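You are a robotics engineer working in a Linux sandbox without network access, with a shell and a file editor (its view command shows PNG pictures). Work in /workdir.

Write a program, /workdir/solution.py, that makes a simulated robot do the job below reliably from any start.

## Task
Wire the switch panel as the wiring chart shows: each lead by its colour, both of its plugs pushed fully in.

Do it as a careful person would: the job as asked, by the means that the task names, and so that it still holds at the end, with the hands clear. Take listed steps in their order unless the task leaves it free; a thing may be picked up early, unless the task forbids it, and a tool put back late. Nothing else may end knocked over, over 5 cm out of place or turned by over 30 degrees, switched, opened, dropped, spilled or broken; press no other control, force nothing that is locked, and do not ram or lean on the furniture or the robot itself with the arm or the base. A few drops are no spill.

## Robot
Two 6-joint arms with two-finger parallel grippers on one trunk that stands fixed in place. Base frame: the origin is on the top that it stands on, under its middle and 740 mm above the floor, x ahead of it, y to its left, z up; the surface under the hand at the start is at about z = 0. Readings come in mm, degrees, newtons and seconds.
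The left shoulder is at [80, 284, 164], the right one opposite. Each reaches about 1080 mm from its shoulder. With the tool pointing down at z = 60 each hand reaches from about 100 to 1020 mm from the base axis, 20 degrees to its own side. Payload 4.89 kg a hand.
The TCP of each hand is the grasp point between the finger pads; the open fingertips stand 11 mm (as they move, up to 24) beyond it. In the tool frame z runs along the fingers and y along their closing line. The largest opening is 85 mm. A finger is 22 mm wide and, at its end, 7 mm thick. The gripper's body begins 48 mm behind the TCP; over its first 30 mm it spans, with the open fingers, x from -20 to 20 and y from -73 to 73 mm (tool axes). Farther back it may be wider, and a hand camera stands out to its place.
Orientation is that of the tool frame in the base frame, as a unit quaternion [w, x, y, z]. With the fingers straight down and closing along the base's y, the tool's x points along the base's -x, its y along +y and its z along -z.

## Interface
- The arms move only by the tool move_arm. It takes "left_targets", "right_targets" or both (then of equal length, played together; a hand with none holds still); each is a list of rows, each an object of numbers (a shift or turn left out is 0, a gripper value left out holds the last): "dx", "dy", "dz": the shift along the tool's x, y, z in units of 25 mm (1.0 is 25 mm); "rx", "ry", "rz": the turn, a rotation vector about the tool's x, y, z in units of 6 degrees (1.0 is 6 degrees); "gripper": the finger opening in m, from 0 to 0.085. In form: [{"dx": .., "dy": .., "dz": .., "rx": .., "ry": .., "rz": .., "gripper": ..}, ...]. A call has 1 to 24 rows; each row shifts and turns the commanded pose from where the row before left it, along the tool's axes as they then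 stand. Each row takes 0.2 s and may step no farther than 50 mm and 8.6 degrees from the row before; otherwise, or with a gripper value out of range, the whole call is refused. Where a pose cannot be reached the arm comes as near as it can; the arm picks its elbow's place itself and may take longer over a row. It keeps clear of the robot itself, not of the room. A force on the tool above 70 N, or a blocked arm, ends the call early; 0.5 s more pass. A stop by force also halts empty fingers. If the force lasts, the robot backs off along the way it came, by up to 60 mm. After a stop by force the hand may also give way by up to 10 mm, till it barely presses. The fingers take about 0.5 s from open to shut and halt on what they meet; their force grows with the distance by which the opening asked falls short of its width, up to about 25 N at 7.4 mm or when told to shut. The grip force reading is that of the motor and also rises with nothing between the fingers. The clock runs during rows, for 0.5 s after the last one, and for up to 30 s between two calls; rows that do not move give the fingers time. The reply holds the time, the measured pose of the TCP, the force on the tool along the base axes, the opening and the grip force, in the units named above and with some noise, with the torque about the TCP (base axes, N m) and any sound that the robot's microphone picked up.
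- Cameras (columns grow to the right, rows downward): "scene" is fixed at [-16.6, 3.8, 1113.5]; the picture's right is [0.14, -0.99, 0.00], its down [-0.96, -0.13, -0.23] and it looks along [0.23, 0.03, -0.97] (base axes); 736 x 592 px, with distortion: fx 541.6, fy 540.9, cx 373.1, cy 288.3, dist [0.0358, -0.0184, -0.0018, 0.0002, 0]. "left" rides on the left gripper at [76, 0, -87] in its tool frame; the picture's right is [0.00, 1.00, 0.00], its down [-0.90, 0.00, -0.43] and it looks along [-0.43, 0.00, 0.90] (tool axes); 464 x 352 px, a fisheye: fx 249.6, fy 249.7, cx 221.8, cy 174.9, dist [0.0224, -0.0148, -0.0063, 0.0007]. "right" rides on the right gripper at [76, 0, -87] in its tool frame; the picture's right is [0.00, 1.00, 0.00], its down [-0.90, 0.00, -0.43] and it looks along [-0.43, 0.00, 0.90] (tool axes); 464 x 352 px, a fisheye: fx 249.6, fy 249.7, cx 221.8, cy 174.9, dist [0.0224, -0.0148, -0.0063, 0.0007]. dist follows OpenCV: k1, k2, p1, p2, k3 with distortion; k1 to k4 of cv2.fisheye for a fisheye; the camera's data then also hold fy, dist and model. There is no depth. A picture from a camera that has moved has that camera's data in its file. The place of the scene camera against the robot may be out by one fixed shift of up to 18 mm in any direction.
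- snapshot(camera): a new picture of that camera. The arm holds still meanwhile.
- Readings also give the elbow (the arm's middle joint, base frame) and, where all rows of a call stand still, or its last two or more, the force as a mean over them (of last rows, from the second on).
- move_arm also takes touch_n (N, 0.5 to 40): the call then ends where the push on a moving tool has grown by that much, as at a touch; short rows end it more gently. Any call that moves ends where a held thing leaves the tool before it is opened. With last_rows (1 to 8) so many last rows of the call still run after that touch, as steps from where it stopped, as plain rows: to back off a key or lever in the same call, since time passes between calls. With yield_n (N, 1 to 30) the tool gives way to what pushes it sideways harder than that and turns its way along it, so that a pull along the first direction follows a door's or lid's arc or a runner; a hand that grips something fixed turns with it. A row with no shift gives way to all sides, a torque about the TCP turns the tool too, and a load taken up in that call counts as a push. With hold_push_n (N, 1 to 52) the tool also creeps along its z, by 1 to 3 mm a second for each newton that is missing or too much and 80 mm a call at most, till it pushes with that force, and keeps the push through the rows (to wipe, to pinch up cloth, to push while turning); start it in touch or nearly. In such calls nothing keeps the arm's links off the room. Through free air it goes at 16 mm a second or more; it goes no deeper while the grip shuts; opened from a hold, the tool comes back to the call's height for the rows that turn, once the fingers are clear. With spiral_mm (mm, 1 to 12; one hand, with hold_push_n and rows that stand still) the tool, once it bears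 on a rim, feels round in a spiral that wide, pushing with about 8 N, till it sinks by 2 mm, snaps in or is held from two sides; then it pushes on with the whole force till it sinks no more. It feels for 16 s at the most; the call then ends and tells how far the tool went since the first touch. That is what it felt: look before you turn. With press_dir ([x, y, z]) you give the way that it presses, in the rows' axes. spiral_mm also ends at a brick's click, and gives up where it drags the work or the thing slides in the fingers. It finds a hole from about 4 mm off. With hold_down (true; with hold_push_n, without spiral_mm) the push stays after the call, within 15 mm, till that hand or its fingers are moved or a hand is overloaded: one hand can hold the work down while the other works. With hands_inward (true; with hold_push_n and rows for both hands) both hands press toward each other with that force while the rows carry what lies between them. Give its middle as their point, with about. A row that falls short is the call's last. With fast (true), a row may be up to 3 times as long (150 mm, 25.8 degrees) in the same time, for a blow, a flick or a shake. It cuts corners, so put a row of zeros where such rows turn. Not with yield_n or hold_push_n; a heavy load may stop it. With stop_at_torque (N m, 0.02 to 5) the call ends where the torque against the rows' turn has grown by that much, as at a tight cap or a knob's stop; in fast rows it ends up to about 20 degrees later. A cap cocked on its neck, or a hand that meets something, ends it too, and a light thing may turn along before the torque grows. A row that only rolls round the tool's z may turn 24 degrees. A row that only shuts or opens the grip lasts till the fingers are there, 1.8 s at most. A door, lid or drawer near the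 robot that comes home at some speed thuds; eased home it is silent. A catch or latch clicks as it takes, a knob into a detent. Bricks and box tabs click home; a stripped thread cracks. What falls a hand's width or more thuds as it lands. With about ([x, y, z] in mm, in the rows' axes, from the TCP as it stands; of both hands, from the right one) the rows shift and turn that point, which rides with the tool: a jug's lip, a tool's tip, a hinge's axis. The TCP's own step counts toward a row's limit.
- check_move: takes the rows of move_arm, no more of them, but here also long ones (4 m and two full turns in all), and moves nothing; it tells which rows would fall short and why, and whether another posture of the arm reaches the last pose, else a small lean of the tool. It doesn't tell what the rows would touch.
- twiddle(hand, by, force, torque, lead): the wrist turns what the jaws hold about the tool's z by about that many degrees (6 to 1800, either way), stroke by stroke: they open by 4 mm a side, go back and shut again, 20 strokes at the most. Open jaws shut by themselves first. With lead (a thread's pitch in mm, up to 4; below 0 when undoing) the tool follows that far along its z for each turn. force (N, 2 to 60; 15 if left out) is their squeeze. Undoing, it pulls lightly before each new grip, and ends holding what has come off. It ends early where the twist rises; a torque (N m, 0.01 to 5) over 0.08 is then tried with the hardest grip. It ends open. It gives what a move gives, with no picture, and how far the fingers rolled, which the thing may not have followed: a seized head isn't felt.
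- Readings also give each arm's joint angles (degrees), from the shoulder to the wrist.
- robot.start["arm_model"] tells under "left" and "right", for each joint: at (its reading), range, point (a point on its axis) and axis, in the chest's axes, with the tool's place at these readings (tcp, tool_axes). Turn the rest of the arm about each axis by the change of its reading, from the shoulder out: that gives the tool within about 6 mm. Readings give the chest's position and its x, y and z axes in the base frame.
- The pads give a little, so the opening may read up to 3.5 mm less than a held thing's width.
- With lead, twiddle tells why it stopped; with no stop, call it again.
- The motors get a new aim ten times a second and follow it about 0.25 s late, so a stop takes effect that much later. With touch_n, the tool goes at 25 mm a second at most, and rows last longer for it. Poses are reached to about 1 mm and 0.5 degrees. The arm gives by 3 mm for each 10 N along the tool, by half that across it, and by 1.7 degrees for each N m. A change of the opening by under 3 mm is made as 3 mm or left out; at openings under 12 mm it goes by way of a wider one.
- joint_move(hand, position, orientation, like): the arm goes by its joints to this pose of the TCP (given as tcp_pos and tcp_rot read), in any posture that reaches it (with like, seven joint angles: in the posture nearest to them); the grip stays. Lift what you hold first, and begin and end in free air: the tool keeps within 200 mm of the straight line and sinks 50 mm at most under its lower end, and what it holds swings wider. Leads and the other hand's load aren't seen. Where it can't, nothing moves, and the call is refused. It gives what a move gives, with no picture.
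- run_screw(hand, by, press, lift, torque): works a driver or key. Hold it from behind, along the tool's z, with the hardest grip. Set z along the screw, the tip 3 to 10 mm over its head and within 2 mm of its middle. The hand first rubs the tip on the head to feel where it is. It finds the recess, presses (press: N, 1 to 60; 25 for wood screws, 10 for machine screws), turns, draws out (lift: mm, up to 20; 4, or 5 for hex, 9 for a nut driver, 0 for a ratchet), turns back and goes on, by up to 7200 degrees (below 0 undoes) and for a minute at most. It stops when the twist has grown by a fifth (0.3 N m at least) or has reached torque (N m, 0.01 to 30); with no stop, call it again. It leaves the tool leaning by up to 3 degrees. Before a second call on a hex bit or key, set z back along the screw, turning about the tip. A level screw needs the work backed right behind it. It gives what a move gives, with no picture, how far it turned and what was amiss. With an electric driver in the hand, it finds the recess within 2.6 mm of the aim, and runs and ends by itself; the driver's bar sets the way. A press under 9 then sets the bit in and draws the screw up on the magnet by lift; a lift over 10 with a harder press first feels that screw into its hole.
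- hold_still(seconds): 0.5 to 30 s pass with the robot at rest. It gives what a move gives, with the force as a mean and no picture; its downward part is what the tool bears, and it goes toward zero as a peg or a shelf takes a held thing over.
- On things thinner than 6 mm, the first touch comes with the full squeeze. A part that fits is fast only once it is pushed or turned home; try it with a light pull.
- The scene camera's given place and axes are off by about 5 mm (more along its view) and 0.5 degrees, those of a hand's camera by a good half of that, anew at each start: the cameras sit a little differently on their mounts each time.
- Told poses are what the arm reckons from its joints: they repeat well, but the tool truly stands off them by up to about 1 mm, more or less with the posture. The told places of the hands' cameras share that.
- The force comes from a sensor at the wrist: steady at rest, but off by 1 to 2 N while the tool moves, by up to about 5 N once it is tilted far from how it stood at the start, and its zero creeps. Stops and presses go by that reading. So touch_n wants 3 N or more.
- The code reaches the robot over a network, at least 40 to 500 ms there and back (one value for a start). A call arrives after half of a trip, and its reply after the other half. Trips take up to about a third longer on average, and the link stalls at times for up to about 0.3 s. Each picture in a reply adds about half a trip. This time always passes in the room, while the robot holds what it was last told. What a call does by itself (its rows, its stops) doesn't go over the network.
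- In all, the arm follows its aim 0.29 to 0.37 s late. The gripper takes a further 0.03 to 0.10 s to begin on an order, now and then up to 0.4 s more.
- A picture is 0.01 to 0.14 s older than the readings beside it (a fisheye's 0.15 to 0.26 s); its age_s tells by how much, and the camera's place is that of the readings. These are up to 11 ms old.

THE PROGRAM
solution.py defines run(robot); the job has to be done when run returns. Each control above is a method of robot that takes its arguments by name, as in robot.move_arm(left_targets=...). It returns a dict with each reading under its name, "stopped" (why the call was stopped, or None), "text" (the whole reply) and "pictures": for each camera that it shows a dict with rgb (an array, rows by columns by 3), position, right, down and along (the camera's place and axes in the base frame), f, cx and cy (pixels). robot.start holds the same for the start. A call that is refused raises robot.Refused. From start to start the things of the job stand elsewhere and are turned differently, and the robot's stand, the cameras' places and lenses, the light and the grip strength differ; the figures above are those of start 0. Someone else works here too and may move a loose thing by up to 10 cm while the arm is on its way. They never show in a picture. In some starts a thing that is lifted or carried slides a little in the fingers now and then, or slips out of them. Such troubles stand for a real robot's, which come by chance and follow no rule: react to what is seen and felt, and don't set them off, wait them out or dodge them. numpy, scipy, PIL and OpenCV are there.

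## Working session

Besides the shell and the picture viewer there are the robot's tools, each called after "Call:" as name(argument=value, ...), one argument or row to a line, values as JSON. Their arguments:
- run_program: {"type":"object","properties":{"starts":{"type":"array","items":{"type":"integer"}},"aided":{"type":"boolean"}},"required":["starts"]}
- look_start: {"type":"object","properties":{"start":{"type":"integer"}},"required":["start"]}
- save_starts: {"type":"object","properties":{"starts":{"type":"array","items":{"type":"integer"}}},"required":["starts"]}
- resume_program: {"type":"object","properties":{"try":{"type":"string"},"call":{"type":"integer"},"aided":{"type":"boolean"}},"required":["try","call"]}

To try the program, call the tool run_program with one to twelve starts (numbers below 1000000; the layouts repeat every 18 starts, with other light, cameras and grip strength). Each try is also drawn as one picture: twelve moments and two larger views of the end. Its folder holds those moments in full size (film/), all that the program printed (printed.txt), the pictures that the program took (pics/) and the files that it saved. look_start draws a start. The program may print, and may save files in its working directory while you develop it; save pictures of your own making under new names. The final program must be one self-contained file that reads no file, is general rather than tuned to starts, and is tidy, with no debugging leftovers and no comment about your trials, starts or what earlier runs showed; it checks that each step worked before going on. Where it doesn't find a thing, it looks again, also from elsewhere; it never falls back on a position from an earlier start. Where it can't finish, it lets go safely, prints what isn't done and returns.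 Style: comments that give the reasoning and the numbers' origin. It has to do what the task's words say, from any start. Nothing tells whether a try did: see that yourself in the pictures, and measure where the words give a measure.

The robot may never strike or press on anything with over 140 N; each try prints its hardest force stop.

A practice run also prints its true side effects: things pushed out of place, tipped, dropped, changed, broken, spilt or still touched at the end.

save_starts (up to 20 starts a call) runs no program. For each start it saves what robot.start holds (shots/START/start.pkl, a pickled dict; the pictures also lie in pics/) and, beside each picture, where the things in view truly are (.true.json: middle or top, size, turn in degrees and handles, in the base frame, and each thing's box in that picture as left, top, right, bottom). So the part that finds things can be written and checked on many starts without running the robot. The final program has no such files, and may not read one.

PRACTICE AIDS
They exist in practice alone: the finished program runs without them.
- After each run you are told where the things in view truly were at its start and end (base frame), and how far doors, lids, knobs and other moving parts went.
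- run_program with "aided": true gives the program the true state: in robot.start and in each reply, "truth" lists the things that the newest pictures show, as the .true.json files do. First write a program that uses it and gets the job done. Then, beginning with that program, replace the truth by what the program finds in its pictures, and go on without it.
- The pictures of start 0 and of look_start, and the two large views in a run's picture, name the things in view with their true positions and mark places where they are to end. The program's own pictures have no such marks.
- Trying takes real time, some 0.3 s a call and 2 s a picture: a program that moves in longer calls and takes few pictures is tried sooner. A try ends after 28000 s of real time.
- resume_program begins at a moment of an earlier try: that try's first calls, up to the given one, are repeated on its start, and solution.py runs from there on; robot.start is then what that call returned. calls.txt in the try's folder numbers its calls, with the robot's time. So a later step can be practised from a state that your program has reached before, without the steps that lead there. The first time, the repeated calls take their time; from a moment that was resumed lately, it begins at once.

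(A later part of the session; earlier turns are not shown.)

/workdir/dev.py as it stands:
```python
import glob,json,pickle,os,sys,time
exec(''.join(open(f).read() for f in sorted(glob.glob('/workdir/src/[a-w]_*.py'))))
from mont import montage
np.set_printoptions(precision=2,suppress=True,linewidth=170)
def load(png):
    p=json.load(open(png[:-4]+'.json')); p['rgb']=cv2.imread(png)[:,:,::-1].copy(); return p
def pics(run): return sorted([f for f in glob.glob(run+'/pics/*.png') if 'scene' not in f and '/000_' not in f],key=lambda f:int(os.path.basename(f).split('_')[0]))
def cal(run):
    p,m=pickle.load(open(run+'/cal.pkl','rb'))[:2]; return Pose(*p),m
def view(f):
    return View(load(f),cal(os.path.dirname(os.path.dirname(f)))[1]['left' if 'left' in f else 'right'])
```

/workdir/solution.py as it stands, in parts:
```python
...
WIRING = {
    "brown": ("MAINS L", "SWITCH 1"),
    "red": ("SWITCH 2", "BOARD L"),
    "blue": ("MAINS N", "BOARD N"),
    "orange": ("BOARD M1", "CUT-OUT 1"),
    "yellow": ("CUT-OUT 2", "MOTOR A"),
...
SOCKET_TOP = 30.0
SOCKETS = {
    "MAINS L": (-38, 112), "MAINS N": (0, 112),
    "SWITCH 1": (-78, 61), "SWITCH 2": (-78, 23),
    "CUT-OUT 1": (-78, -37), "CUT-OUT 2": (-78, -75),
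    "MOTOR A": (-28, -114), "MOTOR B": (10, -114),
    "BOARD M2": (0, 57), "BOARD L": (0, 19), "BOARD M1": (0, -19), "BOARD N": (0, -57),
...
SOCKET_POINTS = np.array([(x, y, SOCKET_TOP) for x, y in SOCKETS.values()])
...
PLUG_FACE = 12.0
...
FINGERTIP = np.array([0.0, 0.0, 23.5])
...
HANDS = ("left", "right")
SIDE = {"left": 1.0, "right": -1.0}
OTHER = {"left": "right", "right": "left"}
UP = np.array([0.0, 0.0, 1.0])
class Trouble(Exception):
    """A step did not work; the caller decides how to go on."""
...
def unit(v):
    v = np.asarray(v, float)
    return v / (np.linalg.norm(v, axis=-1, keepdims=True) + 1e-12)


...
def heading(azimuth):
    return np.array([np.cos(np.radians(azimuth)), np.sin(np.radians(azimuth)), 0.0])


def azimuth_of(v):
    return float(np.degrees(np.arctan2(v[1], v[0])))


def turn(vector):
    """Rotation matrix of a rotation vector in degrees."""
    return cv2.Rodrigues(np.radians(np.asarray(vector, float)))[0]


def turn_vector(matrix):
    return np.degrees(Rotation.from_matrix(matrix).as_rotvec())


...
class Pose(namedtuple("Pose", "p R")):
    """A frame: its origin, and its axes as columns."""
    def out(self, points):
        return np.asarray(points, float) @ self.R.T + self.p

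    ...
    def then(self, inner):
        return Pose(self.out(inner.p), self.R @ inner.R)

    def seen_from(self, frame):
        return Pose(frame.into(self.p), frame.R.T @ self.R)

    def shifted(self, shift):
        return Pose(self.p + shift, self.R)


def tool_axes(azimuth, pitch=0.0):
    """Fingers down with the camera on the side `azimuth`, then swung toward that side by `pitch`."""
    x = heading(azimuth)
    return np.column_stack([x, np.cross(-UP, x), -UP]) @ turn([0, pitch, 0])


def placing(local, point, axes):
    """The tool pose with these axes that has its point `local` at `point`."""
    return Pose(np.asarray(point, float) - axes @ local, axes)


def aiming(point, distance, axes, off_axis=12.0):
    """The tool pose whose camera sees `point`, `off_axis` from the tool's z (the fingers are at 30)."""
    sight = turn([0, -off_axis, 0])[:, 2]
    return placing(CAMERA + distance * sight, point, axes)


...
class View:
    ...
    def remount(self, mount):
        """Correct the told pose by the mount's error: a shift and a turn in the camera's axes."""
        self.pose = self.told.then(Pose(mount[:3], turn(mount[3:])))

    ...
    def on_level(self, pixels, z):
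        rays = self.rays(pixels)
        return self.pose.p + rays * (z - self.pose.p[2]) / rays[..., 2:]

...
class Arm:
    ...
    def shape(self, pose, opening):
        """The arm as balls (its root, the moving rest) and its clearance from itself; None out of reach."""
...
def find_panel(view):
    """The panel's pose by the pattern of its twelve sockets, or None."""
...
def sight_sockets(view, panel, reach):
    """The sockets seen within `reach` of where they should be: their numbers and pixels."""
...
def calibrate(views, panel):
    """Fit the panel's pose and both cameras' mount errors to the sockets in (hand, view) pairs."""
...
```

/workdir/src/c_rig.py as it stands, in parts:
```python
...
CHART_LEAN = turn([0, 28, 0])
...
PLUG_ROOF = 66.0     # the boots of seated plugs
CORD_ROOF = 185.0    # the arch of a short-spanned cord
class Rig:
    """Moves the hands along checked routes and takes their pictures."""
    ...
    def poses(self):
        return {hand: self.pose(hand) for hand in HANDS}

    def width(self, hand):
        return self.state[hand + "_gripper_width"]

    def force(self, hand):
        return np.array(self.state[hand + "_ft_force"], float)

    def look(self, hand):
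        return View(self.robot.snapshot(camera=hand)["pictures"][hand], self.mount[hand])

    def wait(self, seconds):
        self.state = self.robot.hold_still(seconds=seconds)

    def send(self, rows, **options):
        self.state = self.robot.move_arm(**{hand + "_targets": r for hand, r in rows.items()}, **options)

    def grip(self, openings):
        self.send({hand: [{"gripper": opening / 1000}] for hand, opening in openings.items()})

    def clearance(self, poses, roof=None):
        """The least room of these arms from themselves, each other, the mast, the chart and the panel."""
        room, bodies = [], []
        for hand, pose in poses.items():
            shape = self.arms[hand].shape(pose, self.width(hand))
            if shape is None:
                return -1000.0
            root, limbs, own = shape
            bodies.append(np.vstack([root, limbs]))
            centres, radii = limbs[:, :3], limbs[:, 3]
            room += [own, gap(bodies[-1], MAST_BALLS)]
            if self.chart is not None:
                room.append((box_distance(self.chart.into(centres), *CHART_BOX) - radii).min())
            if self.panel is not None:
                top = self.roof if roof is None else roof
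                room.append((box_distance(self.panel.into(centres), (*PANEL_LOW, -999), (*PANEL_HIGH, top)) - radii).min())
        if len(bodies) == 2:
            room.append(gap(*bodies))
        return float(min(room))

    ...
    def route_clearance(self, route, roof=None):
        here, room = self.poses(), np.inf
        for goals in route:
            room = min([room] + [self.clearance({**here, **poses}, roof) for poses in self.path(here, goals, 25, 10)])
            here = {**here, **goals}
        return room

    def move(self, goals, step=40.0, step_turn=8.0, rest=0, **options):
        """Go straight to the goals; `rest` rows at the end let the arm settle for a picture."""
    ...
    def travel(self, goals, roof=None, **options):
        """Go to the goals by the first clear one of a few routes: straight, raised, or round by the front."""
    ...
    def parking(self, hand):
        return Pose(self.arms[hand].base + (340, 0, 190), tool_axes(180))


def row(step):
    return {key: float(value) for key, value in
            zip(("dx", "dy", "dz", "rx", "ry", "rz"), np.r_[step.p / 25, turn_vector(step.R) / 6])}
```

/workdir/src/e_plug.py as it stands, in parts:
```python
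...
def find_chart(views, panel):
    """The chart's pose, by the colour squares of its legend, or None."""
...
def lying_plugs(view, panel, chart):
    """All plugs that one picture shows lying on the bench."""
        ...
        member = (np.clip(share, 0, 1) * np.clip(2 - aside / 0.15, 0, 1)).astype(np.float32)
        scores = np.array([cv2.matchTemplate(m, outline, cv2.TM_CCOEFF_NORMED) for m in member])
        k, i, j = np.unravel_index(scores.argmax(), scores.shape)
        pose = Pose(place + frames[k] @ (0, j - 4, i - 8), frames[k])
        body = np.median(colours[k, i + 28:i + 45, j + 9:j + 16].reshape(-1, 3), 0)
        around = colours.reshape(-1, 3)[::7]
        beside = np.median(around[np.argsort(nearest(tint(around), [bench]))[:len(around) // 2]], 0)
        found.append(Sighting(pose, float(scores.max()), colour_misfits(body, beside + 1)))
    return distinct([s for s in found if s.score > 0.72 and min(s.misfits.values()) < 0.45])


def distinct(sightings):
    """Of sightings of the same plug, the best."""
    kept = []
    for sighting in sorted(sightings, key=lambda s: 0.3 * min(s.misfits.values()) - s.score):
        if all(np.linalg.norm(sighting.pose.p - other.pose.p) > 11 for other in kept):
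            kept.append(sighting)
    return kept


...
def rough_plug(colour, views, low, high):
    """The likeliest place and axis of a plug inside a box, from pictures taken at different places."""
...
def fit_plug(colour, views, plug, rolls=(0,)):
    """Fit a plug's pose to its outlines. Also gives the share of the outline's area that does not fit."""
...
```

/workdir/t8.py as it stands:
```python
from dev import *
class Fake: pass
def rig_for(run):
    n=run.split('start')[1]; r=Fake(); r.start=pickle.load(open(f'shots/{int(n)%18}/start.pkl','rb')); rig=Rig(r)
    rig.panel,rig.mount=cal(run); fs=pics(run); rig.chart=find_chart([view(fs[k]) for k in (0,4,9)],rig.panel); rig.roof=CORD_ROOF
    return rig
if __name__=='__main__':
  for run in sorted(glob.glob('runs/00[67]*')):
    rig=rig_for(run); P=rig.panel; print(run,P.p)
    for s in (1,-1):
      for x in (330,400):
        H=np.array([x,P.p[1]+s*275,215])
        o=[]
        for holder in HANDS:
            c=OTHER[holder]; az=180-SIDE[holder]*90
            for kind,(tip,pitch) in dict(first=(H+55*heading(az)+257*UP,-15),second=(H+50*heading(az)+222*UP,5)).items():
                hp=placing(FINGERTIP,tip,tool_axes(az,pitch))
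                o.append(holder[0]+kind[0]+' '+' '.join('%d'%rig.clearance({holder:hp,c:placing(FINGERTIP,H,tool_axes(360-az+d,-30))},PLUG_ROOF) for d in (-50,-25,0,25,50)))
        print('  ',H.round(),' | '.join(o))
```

```bash
cd /workdir; sed -i 's/s\*275,215/s*265,150/; s/222\*UP,5/212*UP,0/; s/for x in (330,400)/for x in (320,360,400)/; s/,PLUG_ROOF)/,CORD_ROOF-40)/' t8.py; python3 t8.py | cut -c1-110
```

```text
runs/006_start0 [341.01 -29.82   0.98]
   [320. 235. 150.] lf 50 46 46 46 50 | ls 50 46 46 46 50 | rf 60 73 71 64 52 | rs 45 73 71 64 52
   [360. 235. 150.] lf 50 46 46 48 51 | ls 50 46 46 48 51 | rf 60 73 71 71 60 | rs 46 73 71 71 60
   [400. 235. 150.] lf 50 46 46 60 51 | ls 50 46 46 60 51 | rf 67 73 71 71 60 | rs 47 73 71 71 60
   [ 320. -295.  150.] lf -1000 7 47 74 60 | ls -1000 7 47 54 27 | rf 51 46 46 41 34 | rs 51 46 46 46 50
   [ 360. -295.  150.] lf 58 61 72 74 60 | ls 58 61 72 59 30 | rf 51 48 46 46 50 | rs 51 48 46 46 50
   [ 400. -295.  150.] lf 60 71 72 74 67 | ls 60 71 72 64 32 | rf 51 60 46 46 50 | rs 51 60 46 46 50
runs/007_start11 [340.7   69.62   3.33]
   [320. 335. 150.] lf 6 26 30 40 50 | ls 25 44 44 44 50 | rf 58 66 35 -5 -1000 | rs 16 40 35 -5 -1000
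   [360. 335. 150.] lf 42 44 44 45 50 | ls 47 44 44 45 50 | rf 59 71 73 49 -5 | rs 20 47 60 49 -5
   [400. 335. 150.] lf 47 44 44 59 50 | ls 47 44 44 59 50 | rf 64 74 72 71 57 | rs -1000 -1000 -1000 -1000 -10
   [ 320. -195.  150.] lf 56 71 71 72 59 | ls 56 71 71 72 58 | rf 50 44 44 44 48 | rs 50 44 44 44 48
   [ 360. -195.  150.] lf 59 71 71 72 59 | ls 59 71 71 72 57 | rf 50 45 44 44 48 | rs 50 45 44 44 48
   [ 400. -195.  150.] lf 59 71 71 72 67 | ls 59 71 71 72 57 | rf 50 59 44 44 48 | rs 50 59 44 44 48
runs/007_start14 [340.65 -30.71   2.05]
   [320. 234. 150.] lf 49 45 45 45 50 | ls 49 45 45 45 50 | rf 60 73 71 65 53 | rs 45 73 71 65 53
   [360. 234. 150.] lf 49 45 45 47 50 | ls 49 45 45 47 50 | rf 60 73 71 71 60 | rs 46 73 71 71 60
   [400. 234. 150.] lf 49 45 45 60 50 | ls 49 45 45 60 50 | rf 67 73 71 71 60 | rs 47 73 71 71 60
   [ 320. -296.  150.] lf -1000 6 46 74 60 | ls -1000 6 46 53 27 | rf 50 45 45 40 33 | rs 50 45 45 45 49
   [ 360. -296.  150.] lf 56 60 72 74 60 | ls 56 60 72 59 29 | rf 50 47 45 45 49 | rs 50 47 45 45 49
   [ 400. -296.  150.] lf 60 71 72 74 67 | ls 60 71 72 64 32 | rf 47 60 45 45 49 | rs 47 60 45 45 49
runs/007_start15 [240.98 -29.79   1.28]
   [320. 235. 150.] lf 49 46 48 60 50 | ls 49 46 48 60 50 | rf 75 73 71 64 52 | rs 45 73 71 64 52
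   [360. 235. 150.] lf 49 46 67 63 45 | ls 49 46 67 63 45 | rf 75 73 71 71 62 | rs 46 73 71 71 62
   [400. 235. 150.] lf 49 57 74 47 12 | ls 49 57 74 47 12 | rf 75 73 71 71 73 | rs 47 73 71 71 72
   [ 320. -295.  150.] lf -1000 7 46 74 68 | ls -1000 7 46 54 27 | rf 51 60 48 40 33 | rs 51 60 48 46 49
   [ 360. -295.  150.] lf 57 61 63 64 70 | ls 57 61 63 59 30 | rf 35 63 62 46 49 | rs 35 63 62 46 49
   [ 400. -295.  150.] lf 62 42 28 29 35 | ls 62 42 28 29 32 | rf 0 31 27 34 47 | rs 0 31 27 34 47
runs/007_start3 [340.73  19.62   1.39]
   [320. 285. 150.] lf 42 46 46 46 51 | ls 49 46 46 46 51 | rf 60 74 51 22 -1000 | rs 30 57 51 22 -1000
   [360. 285. 150.] lf 49 46 46 47 50 | ls 49 46 46 47 50 | rf 60 74 72 69 60 | rs 32 63 72 69 60
   [400. 285. 150.] lf 49 46 46 60 50 | ls 49 46 46 60 50 | rf 67 73 72 71 60 | rs 35 67 72 71 60
   [ 320. -245.  150.] lf 45 56 69 73 60 | ls 45 56 69 73 42 | rf 50 46 46 46 49 | rs 50 46 46 46 49
   [ 360. -245.  150.] lf 60 71 71 73 60 | ls 60 71 71 73 43 | rf 50 47 46 46 49 | rs 50 47 46 46 49
   [ 400. -245.  150.] lf 60 71 71 73 67 | ls 60 71 71 73 44 | rf 51 60 46 46 49 | rs 51 60 46 46 49
runs/007_start5 [340.44 -80.24   2.69]
   [320. 185. 150.] lf 48 45 45 45 50 | ls 48 45 45 45 50 | rf 59 72 71 71 58 | rs 59 72 71 71 58
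   [360. 185. 150.] lf 48 45 45 46 50 | ls 48 45 45 46 50 | rf 59 72 71 72 60 | rs 59 72 71 72 60
   [400. 185. 150.] lf 48 45 45 59 50 | ls 48 45 45 59 50 | rf 67 72 71 72 59 | rs 60 72 71 72 59
   [ 320. -345.  150.] lf -1000 2 34 64 55 | ls -1000 2 34 37 13 | rf 50 37 27 25 0 | rs 50 45 45 45 18
   [ 360. -345.  150.] lf -14 51 71 69 59 | ls -14 51 57 44 17 | rf 50 46 45 45 36 | rs 50 46 45 45 48
   [ 400. -345.  150.] lf 52 71 72 73 62 | ls -1000 -1000 -1000 -1000 -1000 | rf 50 59 45 45 48 | rs 50 59 45 
runs/007_start8 [341.03 -29.5    2.72]
   [320. 236. 150.] lf 48 45 45 45 50 | ls 48 45 45 45 50 | rf 59 73 71 64 52 | rs 45 73 71 64 52
   [360. 236. 150.] lf 48 45 45 46 50 | ls 48 45 45 46 50 | rf 59 73 71 71 60 | rs 46 73 71 71 60
   [400. 236. 150.] lf 48 45 45 59 50 | ls 48 45 45 59 50 | rf 67 73 71 71 59 | rs 47 73 71 71 59
   [ 320. -294.  150.] lf -1000 8 46 74 60 | ls -1000 8 46 54 27 | rf 50 45 45 41 34 | rs 50 45 45 45 48
   [ 360. -294.  150.] lf 58 61 72 74 60 | ls 58 61 72 59 30 | rf 50 46 45 45 48 | rs 50 46 45 45 48
   [ 400. -294.  150.] lf 60 71 72 74 49 | ls 60 71 72 64 32 | rf 50 59 45 45 48 | rs 50 59 45 45 48
```

```bash
cd /workdir; sed -i 's/s.score > 0.72/s.score > 0.8/' src/e_plug.py; cat runs/004_start0/printed.txt | tail -40 | cut -c1-200; python3 - <<'E'
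import pickle
s=pickle.load(open('/workdir/shots/0/start.pkl','rb')); print(s.keys())
E
```

```text
go [380. 250. 266.] 2.0 None [379.7, 249.9, 266.1] [0.001, 0.0, 1.0, 0.001] F [-0.1, 0.6, 0.4] T [-0.09, 0.02, 0.02] w 85.2 0.1 []
go [280.2  16.  191.2] 5.9 None [280.7, 15.9, 191.9] [0.304, 0.688, -0.527, 0.395] F [-0.7, 2.0, 0.4] T [-0.1, 0.0, 0.0] w 85.2 0.0 []
go [ 390. -250.  270.] 7.8 None [390.6, -249.9, 270.2] [0.001, 0.0, 1.0, 0.001] F [-1.0, -0.6, 0.1] T [0.08, -0.12, 0.0] w 85.2 0.0 []
go [ 436.9 -303.6   82.6] 11.3 None [435.7, -304.3, 83.2] [-0.386, 0.555, 0.665, 0.319] F [-0.2, 0.8, 0.9] T [-0.21, 0.01, -0.04] w 30.1 0.1 []
go [ 436.9 -303.6   22.6] 14.8 None [436.9, -303.0, 22.2] [-0.385, 0.555, 0.665, 0.319] F [0.3, 0.0, 1.4] T [-0.23, 0.04, 0.0] w 30.1 0.1 []
grip 16.3 None [436.9, -303.2, 22.2] [-0.384, 0.554, 0.666, 0.321] F [0.0, -0.1, 1.8] T [-0.25, -0.01, -0.07] w 12.1 24.7 []
pin [ 6.2  0.  43.2] [49.9 -0.2 86.6]
go [ 436.9 -303.6   82.6] 18.4 None [436.6, -303.2, 82.2] [-0.384, 0.554, 0.666, 0.321] F [-0.6, 0.8, 1.0] T [-0.23, -0.04, -0.09] w 12.1 24.6 []
go [ 348.4 -128.1  100.5] 22.1 None [348.3, -127.8, 100.4] [0.2, 0.62, 0.74, -0.167] F [0.2, 0.6, 0.5] T [-0.05, 0.04, 0.01] w 12.1 24.8 []
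go [ 348.4 -128.1   73.5] 24.2 None [347.9, -128.3, 73.3] [0.2, 0.62, 0.741, -0.166] F [0.7, 0.9, 0.0] T [0.0, 0.05, 0.01] w 12.1 24.5 []
go [ 348.4 -128.1   73.5] 25.3 None [347.9, -128.3, 73.4] [0.2, 0.62, 0.741, -0.166] F [0.5, 1.6, 0.0] T [0.04, 0.1, 0.0] w 12.1 24.3 []
go [ 348.4 -128.1   56.5] 28.3 stopped in row 9 (right hand): the force on the tool changed by as much as was asked; the commanded pose now lies on the row's line, as far along as the tool got [348.3,
push -3.0 30.3 None [348.3, -128.2, 67.5] [0.197, 0.621, 0.739, -0.168] F [-0.2, -0.1, 3.6] T [-0.07, 0.1, 0.01] w 12.1 24.9 []
push -3.1 31.8 None [348.3, -128.1, 67.4] [0.197, 0.621, 0.739, -0.169] F [-0.6, -0.7, 6.1] T [-0.11, 0.14, -0.01] w 12.1 25.4 []
push -4.0 33.3 None [348.3, -128.2, 66.5] [0.197, 0.622, 0.739, -0.168] F [-1.8, 1.0, 9.4] T [-0.07, 0.13, 0.01] w 12.1 24.9 []
push -4.5 34.8 None [348.3, -128.1, 66.0] [0.197, 0.621, 0.739, -0.169] F [-2.1, 1.0, 10.3] T [-0.13, 0.17, -0.02] w 12.1 25.1 []
push -5.8 36.2 None [348.3, -128.2, 64.7] [0.197, 0.621, 0.739, -0.169] F [-2.6, 0.7, 11.5] T [-0.15, 0.17, -0.02] w 12.1 24.9 []
push -7.8 37.7 None [348.3, -128.3, 62.7] [0.197, 0.621, 0.739, -0.169] F [-2.6, 0.6, 11.5] T [-0.14, 0.16, -0.03] w 12.1 24.3 ['heard: snap']
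push -9.1 39.2 None [348.5, -128.3, 61.4] [0.197, 0.621, 0.739, -0.169] F [-2.8, 0.2, 12.0] T [-0.07, 0.13, 0.01] w 12.1 25.0 []
push -9.2 40.6 None [348.5, -128.2, 61.3] [0.198, 0.622, 0.738, -0.17] F [-3.5, 0.1, 14.8] T [-0.18, 0.11, -0.02] w 12.1 24.8 []
push -9.3 42.1 None [348.5, -128.0, 61.2] [0.2, 0.621, 0.738, -0.17] F [-5.0, -1.3, 21.3] T [-0.28, 0.11, -0.04] w 12.1 24.8 []
push -9.3 43.6 None [348.4, -128.0, 61.2] [0.2, 0.621, 0.738, -0.17] F [-5.4, -2.4, 24.7] T [-0.28, 0.13, -0.07] w 12.1 24.9 []
push -9.4 45.1 None [348.4, -128.0, 61.1] [0.201, 0.621, 0.738, -0.171] F [-5.8, -3.3, 27.8] T [-0.28, 0.15, -0.09] w 12.1 24.9 []
push -9.5 46.6 None [348.4, -127.9, 61.0] [0.202, 0.621, 0.738, -0.172] F [-7.0, -4.1, 33.5] T [-0.45, 0.13, -0.09] w 12.1 24.6 []
push -10.3 48.0 None [348.1, -127.7, 60.2] [0.203, 0.62, 0.737, -0.173] F [-7.2, -4.5, 34.9] T [-0.47, 0.13, -0.1] w 12.1 24.7 []
push -11.7 49.5 None [348.4, -127.6, 58.8] [0.202, 0.622, 0.737, -0.172] F [-7.3, -3.5, 35.4] T [-0.5, 0.07, -0.14] w 12.1 25.1 []
grip 52.2 None [348.3, -127.6, 58.8] [0.202, 0.622, 0.737, -0.171] F [0.0, 0.3, 0.3] T [-0.03, 0.03, 0.04] w 23.9 0.0 []
go [340.5 -83.3 136.7] 54.7 None [340.6, -88.5, 123.2] [0.199, 0.616, 0.743, -0.17] F [-0.7, -6.6, -8.6] T [-0.63, -0.17, 0.28] w 23.9 0.1 []
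go [ 390. -250.  200.] 56.8 stopped in row 3 (left hand): the force on the tool passed its limit at 99 N (the readings are from after the stop) (hand on the other arm); the commanded pose is now the m
dict_keys(['stopped', 'text', 'time_s', 'left_tcp_pos', 'left_tcp_rot', 'left_ft_force', 'left_wrist_torque', 'left_gripper_width', 'left_gripper_force', 'left_joint angles', 'left_elbow', 'right_tcp_pos', 'right_tcp_rot', 'right_ft_force', 'right_wrist_torque', 'right_gripper_width', 'right_gripper_force', 'right_joint angles', 'right_elbow', 'chest position', 'chest axes', 'pictures', 'arm_model'])
```

```bash
cd /workdir; cat > src/f_job.py <<'E'
# ------------------------------------------------------------------ the job

# A plug as it is held for plugging in, in the tool frame: 30 degrees off the fingers,
# so that the cord passes the palm and the camera sees the pin.
GRASP = Pose(np.array([1.0, 0.0, 18.4]), turn([0, 30, 0]))
# The side to which a hand leans: away from the other hand, or out from the panel.
OWN_SIDE = {"left": 90.0, "right": 270.0}
OUTWARD = {"MAINS": 90.0, "SWITCH": 180.0, "CUT-OUT": 180.0, "MOTOR": 270.0, "BOARD": 0.0}


def hanging_offset(axis):
    """Where a lead's free plug hangs from the held one, whose pin points along `axis` (measured)."""
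    rise = np.degrees(np.arcsin(-axis[2]))
    return (heading(azimuth_of(-axis)) * np.interp(rise, (-30, 0, 50, 70), (31, 55, 51, 45))
            - UP * np.interp(rise, (-30, 0, 50, 70), (277, 257, 224, 210)))


def leaning(azimuth, angle):
    """The turn that leans an upright hand toward `azimuth`."""
    return turn(angle * heading(azimuth + 90))


class Wirer:
    def __init__(self, robot):
        self.rig = Rig(robot)
        self.sightings = []
        self.held = {}

    def vantage(self, hand, point, distance, stances):
        """Go to the first stance (azimuth, pitch) that has room to look at the point, and take a picture."""
        rig = self.rig
        parked = {OTHER[hand]: rig.parking(OTHER[hand])}
        for azimuth, pitch in stances:
            goals = {hand: aiming(point, distance, tool_axes(azimuth, pitch)), **parked}
            if rig.clearance(goals) > 10:
                rig.travel(goals, rest=2)
                return rig.look(hand)
        raise Trouble("no room to look")

    def survey(self):
        rig = self.rig
        rig.move({h: pose.shifted(UP * max(0, 340 - pose.p[2])) for h, pose in rig.poses().items()})
        view = self.vantage("right", (330, 0, 0), 400, [(180, 0)])
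        panel = rig.panel = find_panel(view)
        rig.chart = find_chart([view], panel) or panel.then(Pose(np.array([110.0, -30, 0]), CHART_LEAN))
        views, sides = [("right", view)], []
        for hand in ("right", "left"):
            side = SIDE[hand]
            for azimuth, pitch, distance in ((180 + side * 60, 10, 230), (180, -15, 210), (180 - side * 90, -15, 260)):
                views.append((hand, self.vantage(hand, panel.out((-35, 0, 30)), distance, [(azimuth, pitch), (azimuth, 0)])))
            for place in (panel.out((40, side * 260, 0)), (170, side * 200, 0)):
                sides.append((hand, self.vantage(hand, place, 330, [(180, p) for p in (10, 20, 30, 40)])))
        rig.panel, rig.mount = calibrate(views, panel)
        for hand, view in sides:
            view.remount(rig.mount[hand])
        rig.chart = find_chart([view for _, view in views[:1] + sides], rig.panel)
        self.sightings = distinct([s for _, view in sides for s in lying_plugs(view, rig.panel, rig.chart)])
        keep('cal', (tuple(rig.panel), rig.mount, tuple(rig.chart)))  #DBG
        note('sightings', sorted(min(s.misfits, key=s.misfits.get)[:3] for s in self.sightings))  #DBG

    def of_colour(self, sightings, colour):
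        return [s.pose for s in sightings if min(s.misfits, key=s.misfits.get) == colour]

    def pick(self, colour):
        rig = self.rig
        options = []
        for plug in self.of_colour(self.sightings, colour):
            for hand, flip, pitch in itertools.product(HANDS, (0, 180), (0, 20, -20, 35, -35)):
                axes = tool_axes(azimuth_of(plug.R[:, 2]) + flip, pitch)
                grasp = placing(FINGERTIP, (*plug.p[:2], 3.5 + 8 * abs(np.sin(np.radians(pitch)))), axes)
                room = min(rig.clearance({hand: grasp.shifted(UP * z)}, PLUG_ROOF, {hand: 30}) for z in (0, 60))
                options.append((min(room, 25) - 0.3 * abs(pitch) - 0.02 * flip + 0.01 * SIDE[hand] * plug.p[1], hand, plug, grasp))
        score, hand, plug, grasp = max(options, key=lambda option: option[0])
        note('pick', colour, hand, score, plug.p, azimuth_of(grasp.R[:, 0]))  #DBG
        rig.grip({hand: 30})
        rig.travel({hand: grasp.shifted(UP * 60), OTHER[hand]: rig.parking(OTHER[hand])}, rest=2)
        seen = min(self.of_colour(lying_plugs(rig.look(hand), rig.panel, rig.chart), colour),
                   key=lambda p: np.linalg.norm(p.p - plug.p))
        note('  moved', seen.p - plug.p)  #DBG
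        grasp = seen.then(grasp.seen_from(plug))
        rig.move({hand: grasp.shifted(UP * 20)}, step=20)
        rig.move({hand: grasp}, step=5)
        rig.grip({hand: 0})
        note('  width', rig.width(hand))  #DBG
        self.held[hand] = seen.seen_from(rig.pose(hand))
        return hand

    def holding(self, hand, station, axes):
        held = self.held[hand]
        return placing(held.p, station - hanging_offset(axes @ held.R[:, 2]), axes)

    def hang(self, hand):
        rig, other = self.rig, OTHER[hand]
        here = rig.pose(hand)
        options = []
        for side, x, swing in itertools.product((1, -1), (320, 360, 400), (0, 35, -35)):
            station = np.array([x, rig.panel.p[1] + side * 265, 150.0])
            azimuth = OWN_SIDE[hand] + swing + (180 if self.held[hand].R[0, 2] < 0 else 0)
            first = self.holding(hand, station, leaning(OWN_SIDE[hand], 10) @ tool_axes(azimuth))
            axes = tool_axes(OWN_SIDE[other])
            second = placing(GRASP.p, station - hanging_offset(axes @ GRASP.R[:, 2]), axes)
            room = min(rig.clearance({h: pose, OTHER[h]: placing(FINGERTIP, station, tool_axes(OWN_SIDE[OTHER[h]] + d, -30))},
                                     CORD_ROOF - 40)
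                       for h, pose in ((hand, first), (other, second)) for d in (-45, 0, 45))
            options.append((min(room, 35) - 0.03 * np.linalg.norm(station - here.p) - 0.1 * abs(swing), station, first))
        score, station, first = max(options, key=lambda option: option[0])
        note('hang', score, station)  #DBG
        for share in (0, 0.15, 0.3, 0.5, 1):
            lifted = here.shifted((first.p - here.p) * (share, share, 0) + UP * 330)
            if rig.route_clearance([{hand: here.shifted(UP * 60)}, {hand: lifted}], PLUG_ROOF) > 5:
                break
        rig.move({hand: here.shifted(UP * 60)}, step=15)
        rig.move({hand: lifted}, step=25)
        rig.travel({hand: first, other: self.standoff(other, station)}, step=25, step_turn=7)
        return station

    def standoff(self, hand, station):
        return placing(FINGERTIP, station + 70 * heading(OWN_SIDE[hand]) + 70 * UP, tool_axes(OWN_SIDE[hand], -30))

    def catch(self, colour, hand, station):
        rig = self.rig
        rig.grip({hand: 60})
        rig.wait(2)
        views = []
        for swing in (-35, 0, 35):
            rig.travel({hand: aiming(station, 200, tool_axes(OWN_SIDE[hand] + swing, -30), 25)}, CORD_ROOF - 40, rest=3)
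            views.append(rig.look(hand))
        plug = rough_plug(colour, views, station - (45, 45, 40), station + (45, 45, 60))
        if plug is None:
            raise Trouble("no plug hangs there")
        note('catch', hand, 'rough', plug.p - station, plug.R[:, 2], truth(rig, colour, plug))  #DBG
        plug, bad = fit_plug(colour, views, plug, (0, 30, 60))
        note('  fit', plug.p - station, plug.R[:, 2], azimuth_of(plug.R[:, 1]) % 90, bad, truth(rig, colour, plug))  #DBG
        plug = min((plug.then(Pose(np.zeros(3), turn([0, 0, roll]))) for roll in range(0, 360, 90)),
                   key=lambda p: -p.R[:, 0] @ heading(OWN_SIDE[hand]))
        rig.grip({hand: 40})
        for back in (25, 0):
            axes = plug.R @ GRASP.R.T
            rig.move({hand: placing(GRASP.p + back * UP, plug.p, axes)}, step=15, rest=3)
            views.append(rig.look(hand))
            plug, bad = fit_plug(colour, views, plug)
            note('  fit', plug.p - station, plug.R[:, 2], azimuth_of(plug.R[:, 1]) % 90, bad, truth(rig, colour, plug))  #DBG
        rig.move({hand: placing(GRASP.p, plug.p, plug.R @ GRASP.R.T)})
        rig.grip({hand: 0})
        self.held[hand] = plug.seen_from(rig.pose(hand))
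        rig.look(hand)
        note('  width', rig.width(hand), self.held[hand].p, turn_vector(GRASP.R.T @ self.held[hand].R), truth(rig, colour, plug))  #DBG

    def swap(self, giver, station):
        rig, taker = self.rig, OTHER[giver]
        high = self.holding(taker, station, tool_axes(OWN_SIDE[taker]))
        low = placing(FINGERTIP, high.out(FINGERTIP) + 110 * heading(OWN_SIDE[giver]) - 120 * UP,
                      leaning(OWN_SIDE[giver], 20) @ rig.pose(giver).R)
        note('swap', rig.route_clearance([{taker: high, giver: low}], CORD_ROOF - 40))  #DBG
        rig.move({taker: high, giver: low}, step=25)
        rig.grip({giver: 60})
        del self.held[giver]
        rig.move({giver: low.shifted(50 * heading(OWN_SIDE[giver]))})

    def seated(self, socket):
        return self.rig.panel.out((*SOCKETS[socket], SOCKET_TOP + PLUG_FACE))

    def upright(self, hand, centre, azimuth):
        """The tool pose that has the held plug upright at `centre`."""
        axes = tool_axes(azimuth, -30)
        lean = np.cross(axes @ self.held[hand].R[:, 2], -UP)
        return placing(self.held[hand].p, centre, turn(unit(lean) * np.degrees(np.arcsin(np.linalg.norm(lean)))) @ axes)

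    def carry(self, colour):
        rig = self.rig
        options = []
        for sockets in itertools.permutations(WIRING[colour]):
            for swings in itertools.product((0, 25, -25, 50, -50), repeat=2):
                goals = {h: self.upright(h, self.seated(s), OUTWARD[s.split()[0]] + swing)
                         for h, s, swing in zip(HANDS, sockets, swings)}
                room = rig.clearance(goals, 0)
                options.append((min(room, 25) - 0.1 * np.abs(swings).sum(), dict(zip(HANDS, sockets)), goals))
        options.sort(key=lambda option: -option[0])
        here = rig.poses()
        level = {h: self.upright(h, (*here[h].out(FINGERTIP)[:2], 270) + 30 * heading(OWN_SIDE[h]), OWN_SIDE[h]) for h in HANDS}
        for score, sockets, goals in options[:12]:
            route = [level, {h: goals[h].shifted(UP * 200) for h in HANDS}, {h: goals[h].shifted(UP * 35) for h in HANDS}]
            room = rig.route_clearance(route, 0)
            note('carry', score, sockets, [azimuth_of(g.R[:, 0]) for g in goals.values()], room)  #DBG
            if room > 8:
                break
        else:
            raise Trouble("no clear way to the sockets")
        for leg in route:
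            rig.move(leg, step=25, step_turn=6, rest=2)
        return sockets

    def plug_in(self, colour, hand, socket):
        rig = self.rig
        seat = self.seated(socket)
        azimuth = azimuth_of(rig.pose(hand).R[:, 0])
        view = rig.look(hand)
        numbers, pixels = sight_sockets(view, rig.panel, 4)
        points = rig.panel.out(SOCKET_POINTS[numbers])
        offsets = view.on_level(pixels, points[0, 2]) - points
        near = np.argsort(np.linalg.norm(points - seat, axis=1))[:3]
        note('plug_in', hand, socket, [list(SOCKETS)[n] for n in numbers[near]], offsets[near, :2].ravel(), truth(rig, colour, rig.pose(hand).then(self.held[hand])))  #DBG
        seat = seat + np.median(offsets[near], 0)
        for _ in range(2):
            rig.move({hand: self.upright(hand, seat + UP * 15, azimuth)}, step=10)
        rig.look(hand)  #DBG
        for _ in range(16):
            rig.send({hand: [row(Pose(rig.pose(hand).R.T @ (-2 * UP), np.eye(3)))]})
            miss = rig.pose(hand).out(self.held[hand].p) - seat
            note('   ', miss, rig.force(hand), 'snap' in rig.state['text'])  #DBG
            if rig.force(hand)[2] > 22:
                break
        rig.look(hand)  #DBG
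        note('  in', truth(rig, colour, Pose(seat, np.eye(3))))  #DBG
        rig.send({hand: [row(Pose(rig.pose(hand).R.T @ (UP * rig.force(hand)[2] / 4.5), np.eye(3)))]})

    def wire(self, colour):
        rig = self.rig
        hand = self.pick(colour)
        station = self.hang(hand)
        self.catch(colour, OTHER[hand], station)
        self.swap(hand, station)
        self.catch(colour, hand, station)
        for hand, socket in self.carry(colour).items():
            self.plug_in(colour, hand, socket)
        rig.grip({h: 24 for h in HANDS})
        self.held = {}
        rig.roof = CORD_ROOF
        rig.move({h: p.shifted(-50 * p.R[:, 2]) for h, p in rig.poses().items()}, step=10, rest=2)
        for h in HANDS: rig.look(h)  #DBG
        rig.move({h: p.shifted(UP * 150) for h, p in rig.poses().items()}, step=25)
        for h in HANDS: rig.look(h)  #DBG


def run(robot):
    wirer = Wirer(robot)
    wirer.survey()
    for colour in ("red", "orange", "brown", "yellow", "blue", "purple"):
        wirer.wire(colour)
E
cat > src/y_debug.py <<'E'


import pickle
np.set_printoptions(precision=1, suppress=True, linewidth=200)
LAST = {}
def fmt(a):
    if isinstance(a, (float, np.floating)): return '%.2f' % a
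    if isinstance(a, np.ndarray): return '[' + ' '.join(('%.2f' if abs(a).max() <= 1.0 else '%.1f') % v for v in a.ravel()) + ']' if a.size else '[]'
    if isinstance(a, (list, tuple)): return '(' + ' '.join(fmt(v) for v in a) + ')'
    return str(a)
def note(*a): print('#%d' % LAST.get('n', 0), ' '.join(fmt(v) for v in a))
def keep(name, what): pickle.dump(what, open(name + '.pkl', 'wb'))
def truth(rig, colour, plug):
    t = [x for x in (LAST.get('truth') or []) if x['name'] == colour + ' plug']
    if not t: return ''
    x = min(t, key=lambda x: np.linalg.norm(np.array(x['centre']) - plug.p))
    return 'TRUE d=%s tilt %s yaw %s' % (fmt(np.array(x['centre']) - plug.out(UP)), x.get('tilt'), x.get('yaw'))
class Spy:
    def __init__(self, robot): self._r = robot
    def __getattr__(self, name):
        f = getattr(self._r, name)
        if name in ('start', 'Refused'): return f
        def call(**k):
            r = f(**k); LAST['n'] = LAST.get('n', 0) + 1
            if r.get('truth'): LAST['truth'] = r['truth']['things'] if isinstance(r['truth'], dict) else r['truth']
            if name == 'snapshot':
                p = dict(r['pictures'][k['camera']]); p['rgb'] = cv2.imencode('.png', p['rgb'])[1]
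                LOG.append((LAST['n'], k['camera'], p, {a: b for a, b in (LAST.get('state') or {}).items() if a not in ('pictures', 'text')}, LAST.get('truth')))
            else:
                LAST['state'] = r
                if r.get('stopped'): note('      STOP', r['stopped'][:110])
                for l in r['text'].splitlines():
                    if 'heard' in l and 'snap' not in l: note('      ' + l)
            return r
        return call
LOG = []
_run = run
def run(robot):
    try: _run(Spy(robot))
    except Exception:
        import traceback; print(traceback.format_exc()[-900:])
    keep('log', LOG)
    print('end at', LAST['state']['time_s'], '\n' + ' ' * 3000)
E
cat > build.sh <<'E'
#!/bin/sh
cd /workdir
if [ "$1" = final ]; then cat src/[a-w]_*.py | grep -v '#DBG' > solution.py; else cat src/[a-w]_*.py src/y_debug.py $1 > solution.py; fi
python3 -m py_compile solution.py && wc -l solution.py
E
chmod +x build.sh
python3 - <<'E'
import re
f='/workdir/src/c_rig.py'; s=open(f).read()
s=s.replace("def clearance(self, poses, roof=None):","def clearance(self, poses, roof=None, openings=None):")
s=s.replace("shape(pose, self.width(hand))","shape(pose, (openings or {}).get(hand, self.width(hand)))")
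open(f,'w').write(s)
E
./build.sh
```

```text
985 solution.py
```

Call:
run_program(
  starts=[0,1],
  aided=true,
)

```text
start 0: the program ran to its end; ended at 183 s after 113 calls; force stops 0; side effects: none; picture: runs/008_start0/film.png
truly, at the start (base frame, mm): brown lead middle [98.0, 196.0, 3.0]; brown plug middle [97.0, 110.0, 6.0], turned -73.0 degrees; brown plug middle [139.0, 121.0, 6.0], turned -81.0 degrees; red lead middle [101.0, -234.0, 3.0]; red plug middle [89.0, -149.0, 6.0], turned -97.0 degrees; red plug middle [133.0, -154.0, 6.0], turned -95.0 degrees; blue lead middle [296.0, 257.0, 5.0]; blue plug middle [286.0, 173.0, 6.0], turned -161.0 degrees; blue plug middle [330.0, 181.0, 6.0], turned 1.0 degrees; orange lead middle [266.0, -320.0, 3.0]; orange plug middle [266.0, -234.0, 6.0], turned -111.0 degrees; orange plug middle [309.0, -246.0, 6.0], turned -107.0 degrees; yellow lead middle [291.0, 326.0, 3.0]; yellow plug middle [276.0, 242.0, 6.0], turned -80.0 degrees; yellow plug middle [320.0, 246.0, 6.0], turned -137.0 degrees; purple lead middle [428.0, -370.0, 3.0]
truly, at the end (base frame, mm): brown lead middle [98.0, 196.0, 3.0]; brown plug middle [97.0, 110.0, 6.0], turned -73.0 degrees; brown plug middle [139.0, 121.0, 6.0], turned -81.0 degrees; red lead middle [304.0, -51.0, 80.0]; red plug middle [262.0, -7.0, 46.0], turned 25.0 degrees; red plug middle [341.0, -11.0, 41.0], turned 179.0 degrees; blue lead middle [296.0, 257.0, 5.0]; blue plug middle [286.0, 173.0, 6.0], turned -161.0 degrees; blue plug middle [330.0, 181.0, 6.0], turned 1.0 degrees; orange lead middle [266.0, -320.0, 3.0]; orange plug middle [266.0, -234.0, 6.0], turned -111.0 degrees; orange plug middle [309.0, -246.0, 6.0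], turned -107.0 degrees; yellow lead middle [291.0, 326.0, 3.0]; yellow plug middle [276.0, 242.0, 6.0], turned -80.0 degrees; yellow plug middle [320.0, 246.0, 6.0], turned -137.0 degrees; purple lead middle [428.0, -370.0, 3.0]

start 1: the program ran to its end; ended at 47 s after 24 calls; force stops 0; side effects: none; picture: runs/008_start1/film.png
truly, at the start (base frame, mm): brown lead middle [144.0, 189.0, 3.0]; brown plug middle [119.0, 107.0, 6.0], turned -89.0 degrees; brown plug middle [163.0, 106.0, 6.0], turned -97.0 degrees; red lead middle [169.0, -315.0, 3.0]; red plug middle [149.0, -232.0, 6.0], turned -92.0 degrees; red plug middle [193.0, -233.0, 6.0], turned -90.0 degrees; blue lead middle [312.0, 312.0, 3.0]; blue plug middle [308.0, 226.0, 6.0], turned -76.0 degrees; blue plug middle [351.0, 235.0, 6.0], turned -81.0 degrees; orange lead middle [276.0, -364.0, 3.0]; orange plug middle [230.0, -292.0, 6.0], turned -78.0 degrees; orange plug middle [272.0, -279.0, 6.0], turned -74.0 degrees; yellow lead middle [383.0, 254.0, 3.0]; yellow plug middle [359.0, 171.0, 6.0], turned -98.0 degrees; yellow plug middle [403.0, 171.0, 6.0], turned -97.0 degrees; purple lead middle [464.0, -377.0, 3.0]
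truly, at the end (base frame, mm): brown lead middle [144.0, 189.0, 3.0]; brown plug middle [119.0, 107.0, 6.0], turned -89.0 degrees; brown plug middle [163.0, 106.0, 6.0], turned -97.0 degrees; red lead middle [169.0, -315.0, 3.0]; red plug middle [149.0, -232.0, 6.0], turned -92.0 degrees; red plug middle [193.0, -233.0, 6.0], turned -90.0 degrees; blue lead middle [312.0, 312.0, 3.0]; blue plug middle [308.0, 226.0, 6.0], turned -76.0 degrees; blue plug middle [351.0, 235.0, 6.0], turned -81.0 degrees; orange lead middle [276.0, -364.0, 3.0]; orange plug middle [230.0, -292.0, 6.0], turned -78.0 degrees; orange plug middle [272.0, -279.0, 6.0], turned -74.0 degrees; yellow lead middle [383.0, 254.0, 3.0]; yellow plug middle [359.0, 171.0, 6.0], turned -98.0 degrees; yellow plug middle [403.0, 171.0, 6.0], turned -97.0 degrees; purple lead middle [464.0, -377.0, 3.0]
```

```bash
cd /workdir; for r in runs/008*; do echo $r; grep -v '^ *$' $r/printed.txt; done
```

```text
runs/008_start0
#23 sightings (blu blu bro bro ora ora ora pur pur red red yel)
#23 pick red right 26.57 [131.5 -157.4 6.0] 84.00
#26   moved [0.79 0.91 0.00]
#29   width 12.10
#29 hang 25.23 [400.0 -294.9 150.0]
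#41 catch left rough [2.5 2.5 0.0] [-0.07 -0.08 -0.99] TRUE d=[1.6 -0.5 1.0] tilt 3 yaw -106.0
#41   fit [3.6 2.2 2.0] [0.03 -0.04 -1.00] 70.76 0.02 TRUE d=[0.3 -0.3 -1.0] tilt 3 yaw -106.0
#44   fit [3.6 2.2 1.9] [0.03 -0.05 -1.00] 71.67 0.04 TRUE d=[0.34 -0.22 -0.94] tilt 3 yaw -106.0
#46   fit [3.6 2.0 1.7] [0.03 -0.05 -1.00] 73.95 0.05 TRUE d=[0.35 -0.11 -0.73] tilt 3 yaw -106.0
#49   width 12.10 [1.8 -0.1 19.0] [-0.36 -0.09 -0.04] TRUE d=[0.35 -0.11 -0.73] tilt 3 yaw -106.0
#49 swap 49.77
#60 catch right rough [-10.0 5.0 -2.5] [0.01 0.21 -0.98] TRUE d=[1.0 -1.3 2.5] tilt 13 yaw 51.0
#60   fit [-8.7 3.8 0.2] [0.05 0.26 -0.97] 46.79 0.07 TRUE d=[-0.32 -0.16 -0.25] tilt 13 yaw 51.0
#63   fit [-8.8 3.7 0.5] [0.06 0.24 -0.97] 47.09 0.08 TRUE d=[-0.30 -0.09 -0.51] tilt 13 yaw 51.0
#65   fit [-8.8 3.8 0.5] [0.05 0.24 -0.97] 46.61 0.08 TRUE d=[-0.25 -0.18 -0.56] tilt 13 yaw 51.0
#68   width 12.40 [0.7 -0.1 18.1] [0.12 0.03 0.27] TRUE d=[0.75 -0.18 -0.56] tilt 13 yaw 44.0
#68 carry 22.50 {'left': 'SWITCH 2', 'right': 'BOARD L'} (-154.79 -0.07) 34.36
#73 plug_in left SWITCH 2 (CUT-OUT 1 BOARD M1 BOARD N) [0.17 -0.16 -0.32 -0.09 -0.38 0.21] TRUE d=[0.2 -0.3 -1.7] tilt 2 yaw 24.0
#77     [0.3 -1.0 13.9] [1.00 -0.10 0.90] False
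#78     [-0.5 -0.5 12.2] [-1.0 0.5 2.1] False
#79     [-0.7 -0.7 11.1] [-0.1 1.3 6.2] False
#80     [-0.6 -0.5 10.4] [-0.1 1.7 7.9] False
#81     [-0.6 -0.5 7.5] [-0.4 1.5 6.7] False
#82     [-0.5 -0.6 6.9] [-1.0 2.3 10.5] False
#83     [-0.5 -0.6 6.5] [-0.7 2.7 13.3] False
#84     [-0.7 -0.8 5.7] [-1.4 5.1 19.3] False
#85     [-0.8 -0.9 5.3] [-1.5 5.5 23.0] False
#86   in TRUE d=[-0.7 -0.3 2.2] tilt 2 yaw 25.0
#88 plug_in right BOARD L (BOARD L BOARD M2 BOARD M1) [-0.17 -0.15 -0.27 -0.13 -0.18 -0.40] TRUE d=[-0.47 -0.06 -0.99] tilt 1 yaw 179.0
#92     [-0.4 0.2 13.4] [0.2 2.2 -0.4] False
#93     [-0.3 0.3 11.5] [0.0 1.8 0.7] False
#94     [-0.4 0.0 10.1] [-0.7 1.5 2.1] False
#95     [0.1 0.3 8.7] [-0.8 1.7 3.1] False
#96     [-0.3 0.2 6.7] [-1.0 1.5 3.9] False
#97     [-0.2 0.2 5.2] [-1.2 1.3 6.4] False
#98     [-0.2 0.3 3.9] [-1.7 0.9 8.8] False
#99     [-0.0 0.3 1.9] [-1.9 0.6 8.9] False
#100     [0.07 0.31 0.18] [-2.3 1.3 8.9] True
#101     [0.23 0.31 0.00] [-3.5 0.7 14.4] False
#102     [0.27 0.34 -0.06] [-4.6 -0.1 20.9] False
#103     [0.30 0.30 -0.02] [-6.0 -0.6 26.7] False
#104   in TRUE d=[0.2 0.0 -2.8] tilt 0 yaw 179.0
#112 pick orange right 27.49 [308.3 -248.6 6.0] 78.00
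Traceback (most recent call last):
  File "solution.py", line 981, in run
    try: _run(Spy(robot))
         ~~~~^^^^^^^^^^^^
  File "solution.py", line 942, in run
    wirer.wire(colour)
    ~~~~~~~~~~^^^^^^^^
  File "solution.py", line 922, in wire
    hand = self.pick(colour)
  File "solution.py", line 779, in pick
    rig.travel({hand: grasp.shifted(UP * 60), OTHER[hand]: rig.parking(OTHER[hand])}, rest=2)
    ~~~~~~~~~~^^^^^^^^^^^^^^^^^^^^^^^^^^^^^^^^^^^^^^^^^^^^^^^^^^^^^^^^^^^^^^^^^^^^^^^^^^^^^^^
  File "solution.py", line 390, in travel
    raise Trouble("no clear way for the arm")
<run_path>.Trouble: no clear way for the arm
end at 183.4 
runs/008_start1
#23 sightings (blu blu bro bro ora ora pur pur red red yel yel)
#23 pick red left 22.66 [147.5 -234.5 6.0] 90.00
Traceback (most recent call last):
  File "solution.py", line 981, in run
    try: _run(Spy(robot))
         ~~~~^^^^^^^^^^^^
  File "solution.py", line 942, in run
    wirer.wire(colour)
    ~~~~~~~~~~^^^^^^^^
  File "solution.py", line 922, in wire
    hand = self.pick(colour)
  File "solution.py", line 779, in pick
    rig.travel({hand: grasp.shifted(UP * 60), OTHER[hand]: rig.parking(OTHER[hand])}, rest=2)
    ~~~~~~~~~~^^^^^^^^^^^^^^^^^^^^^^^^^^^^^^^^^^^^^^^^^^^^^^^^^^^^^^^^^^^^^^^^^^^^^^^^^^^^^^^
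  File "solution.py", line 390, in travel
    raise Trouble("no clear way for the arm")
<run_path>.Trouble: no clear way for the arm
end at 47.2 
```

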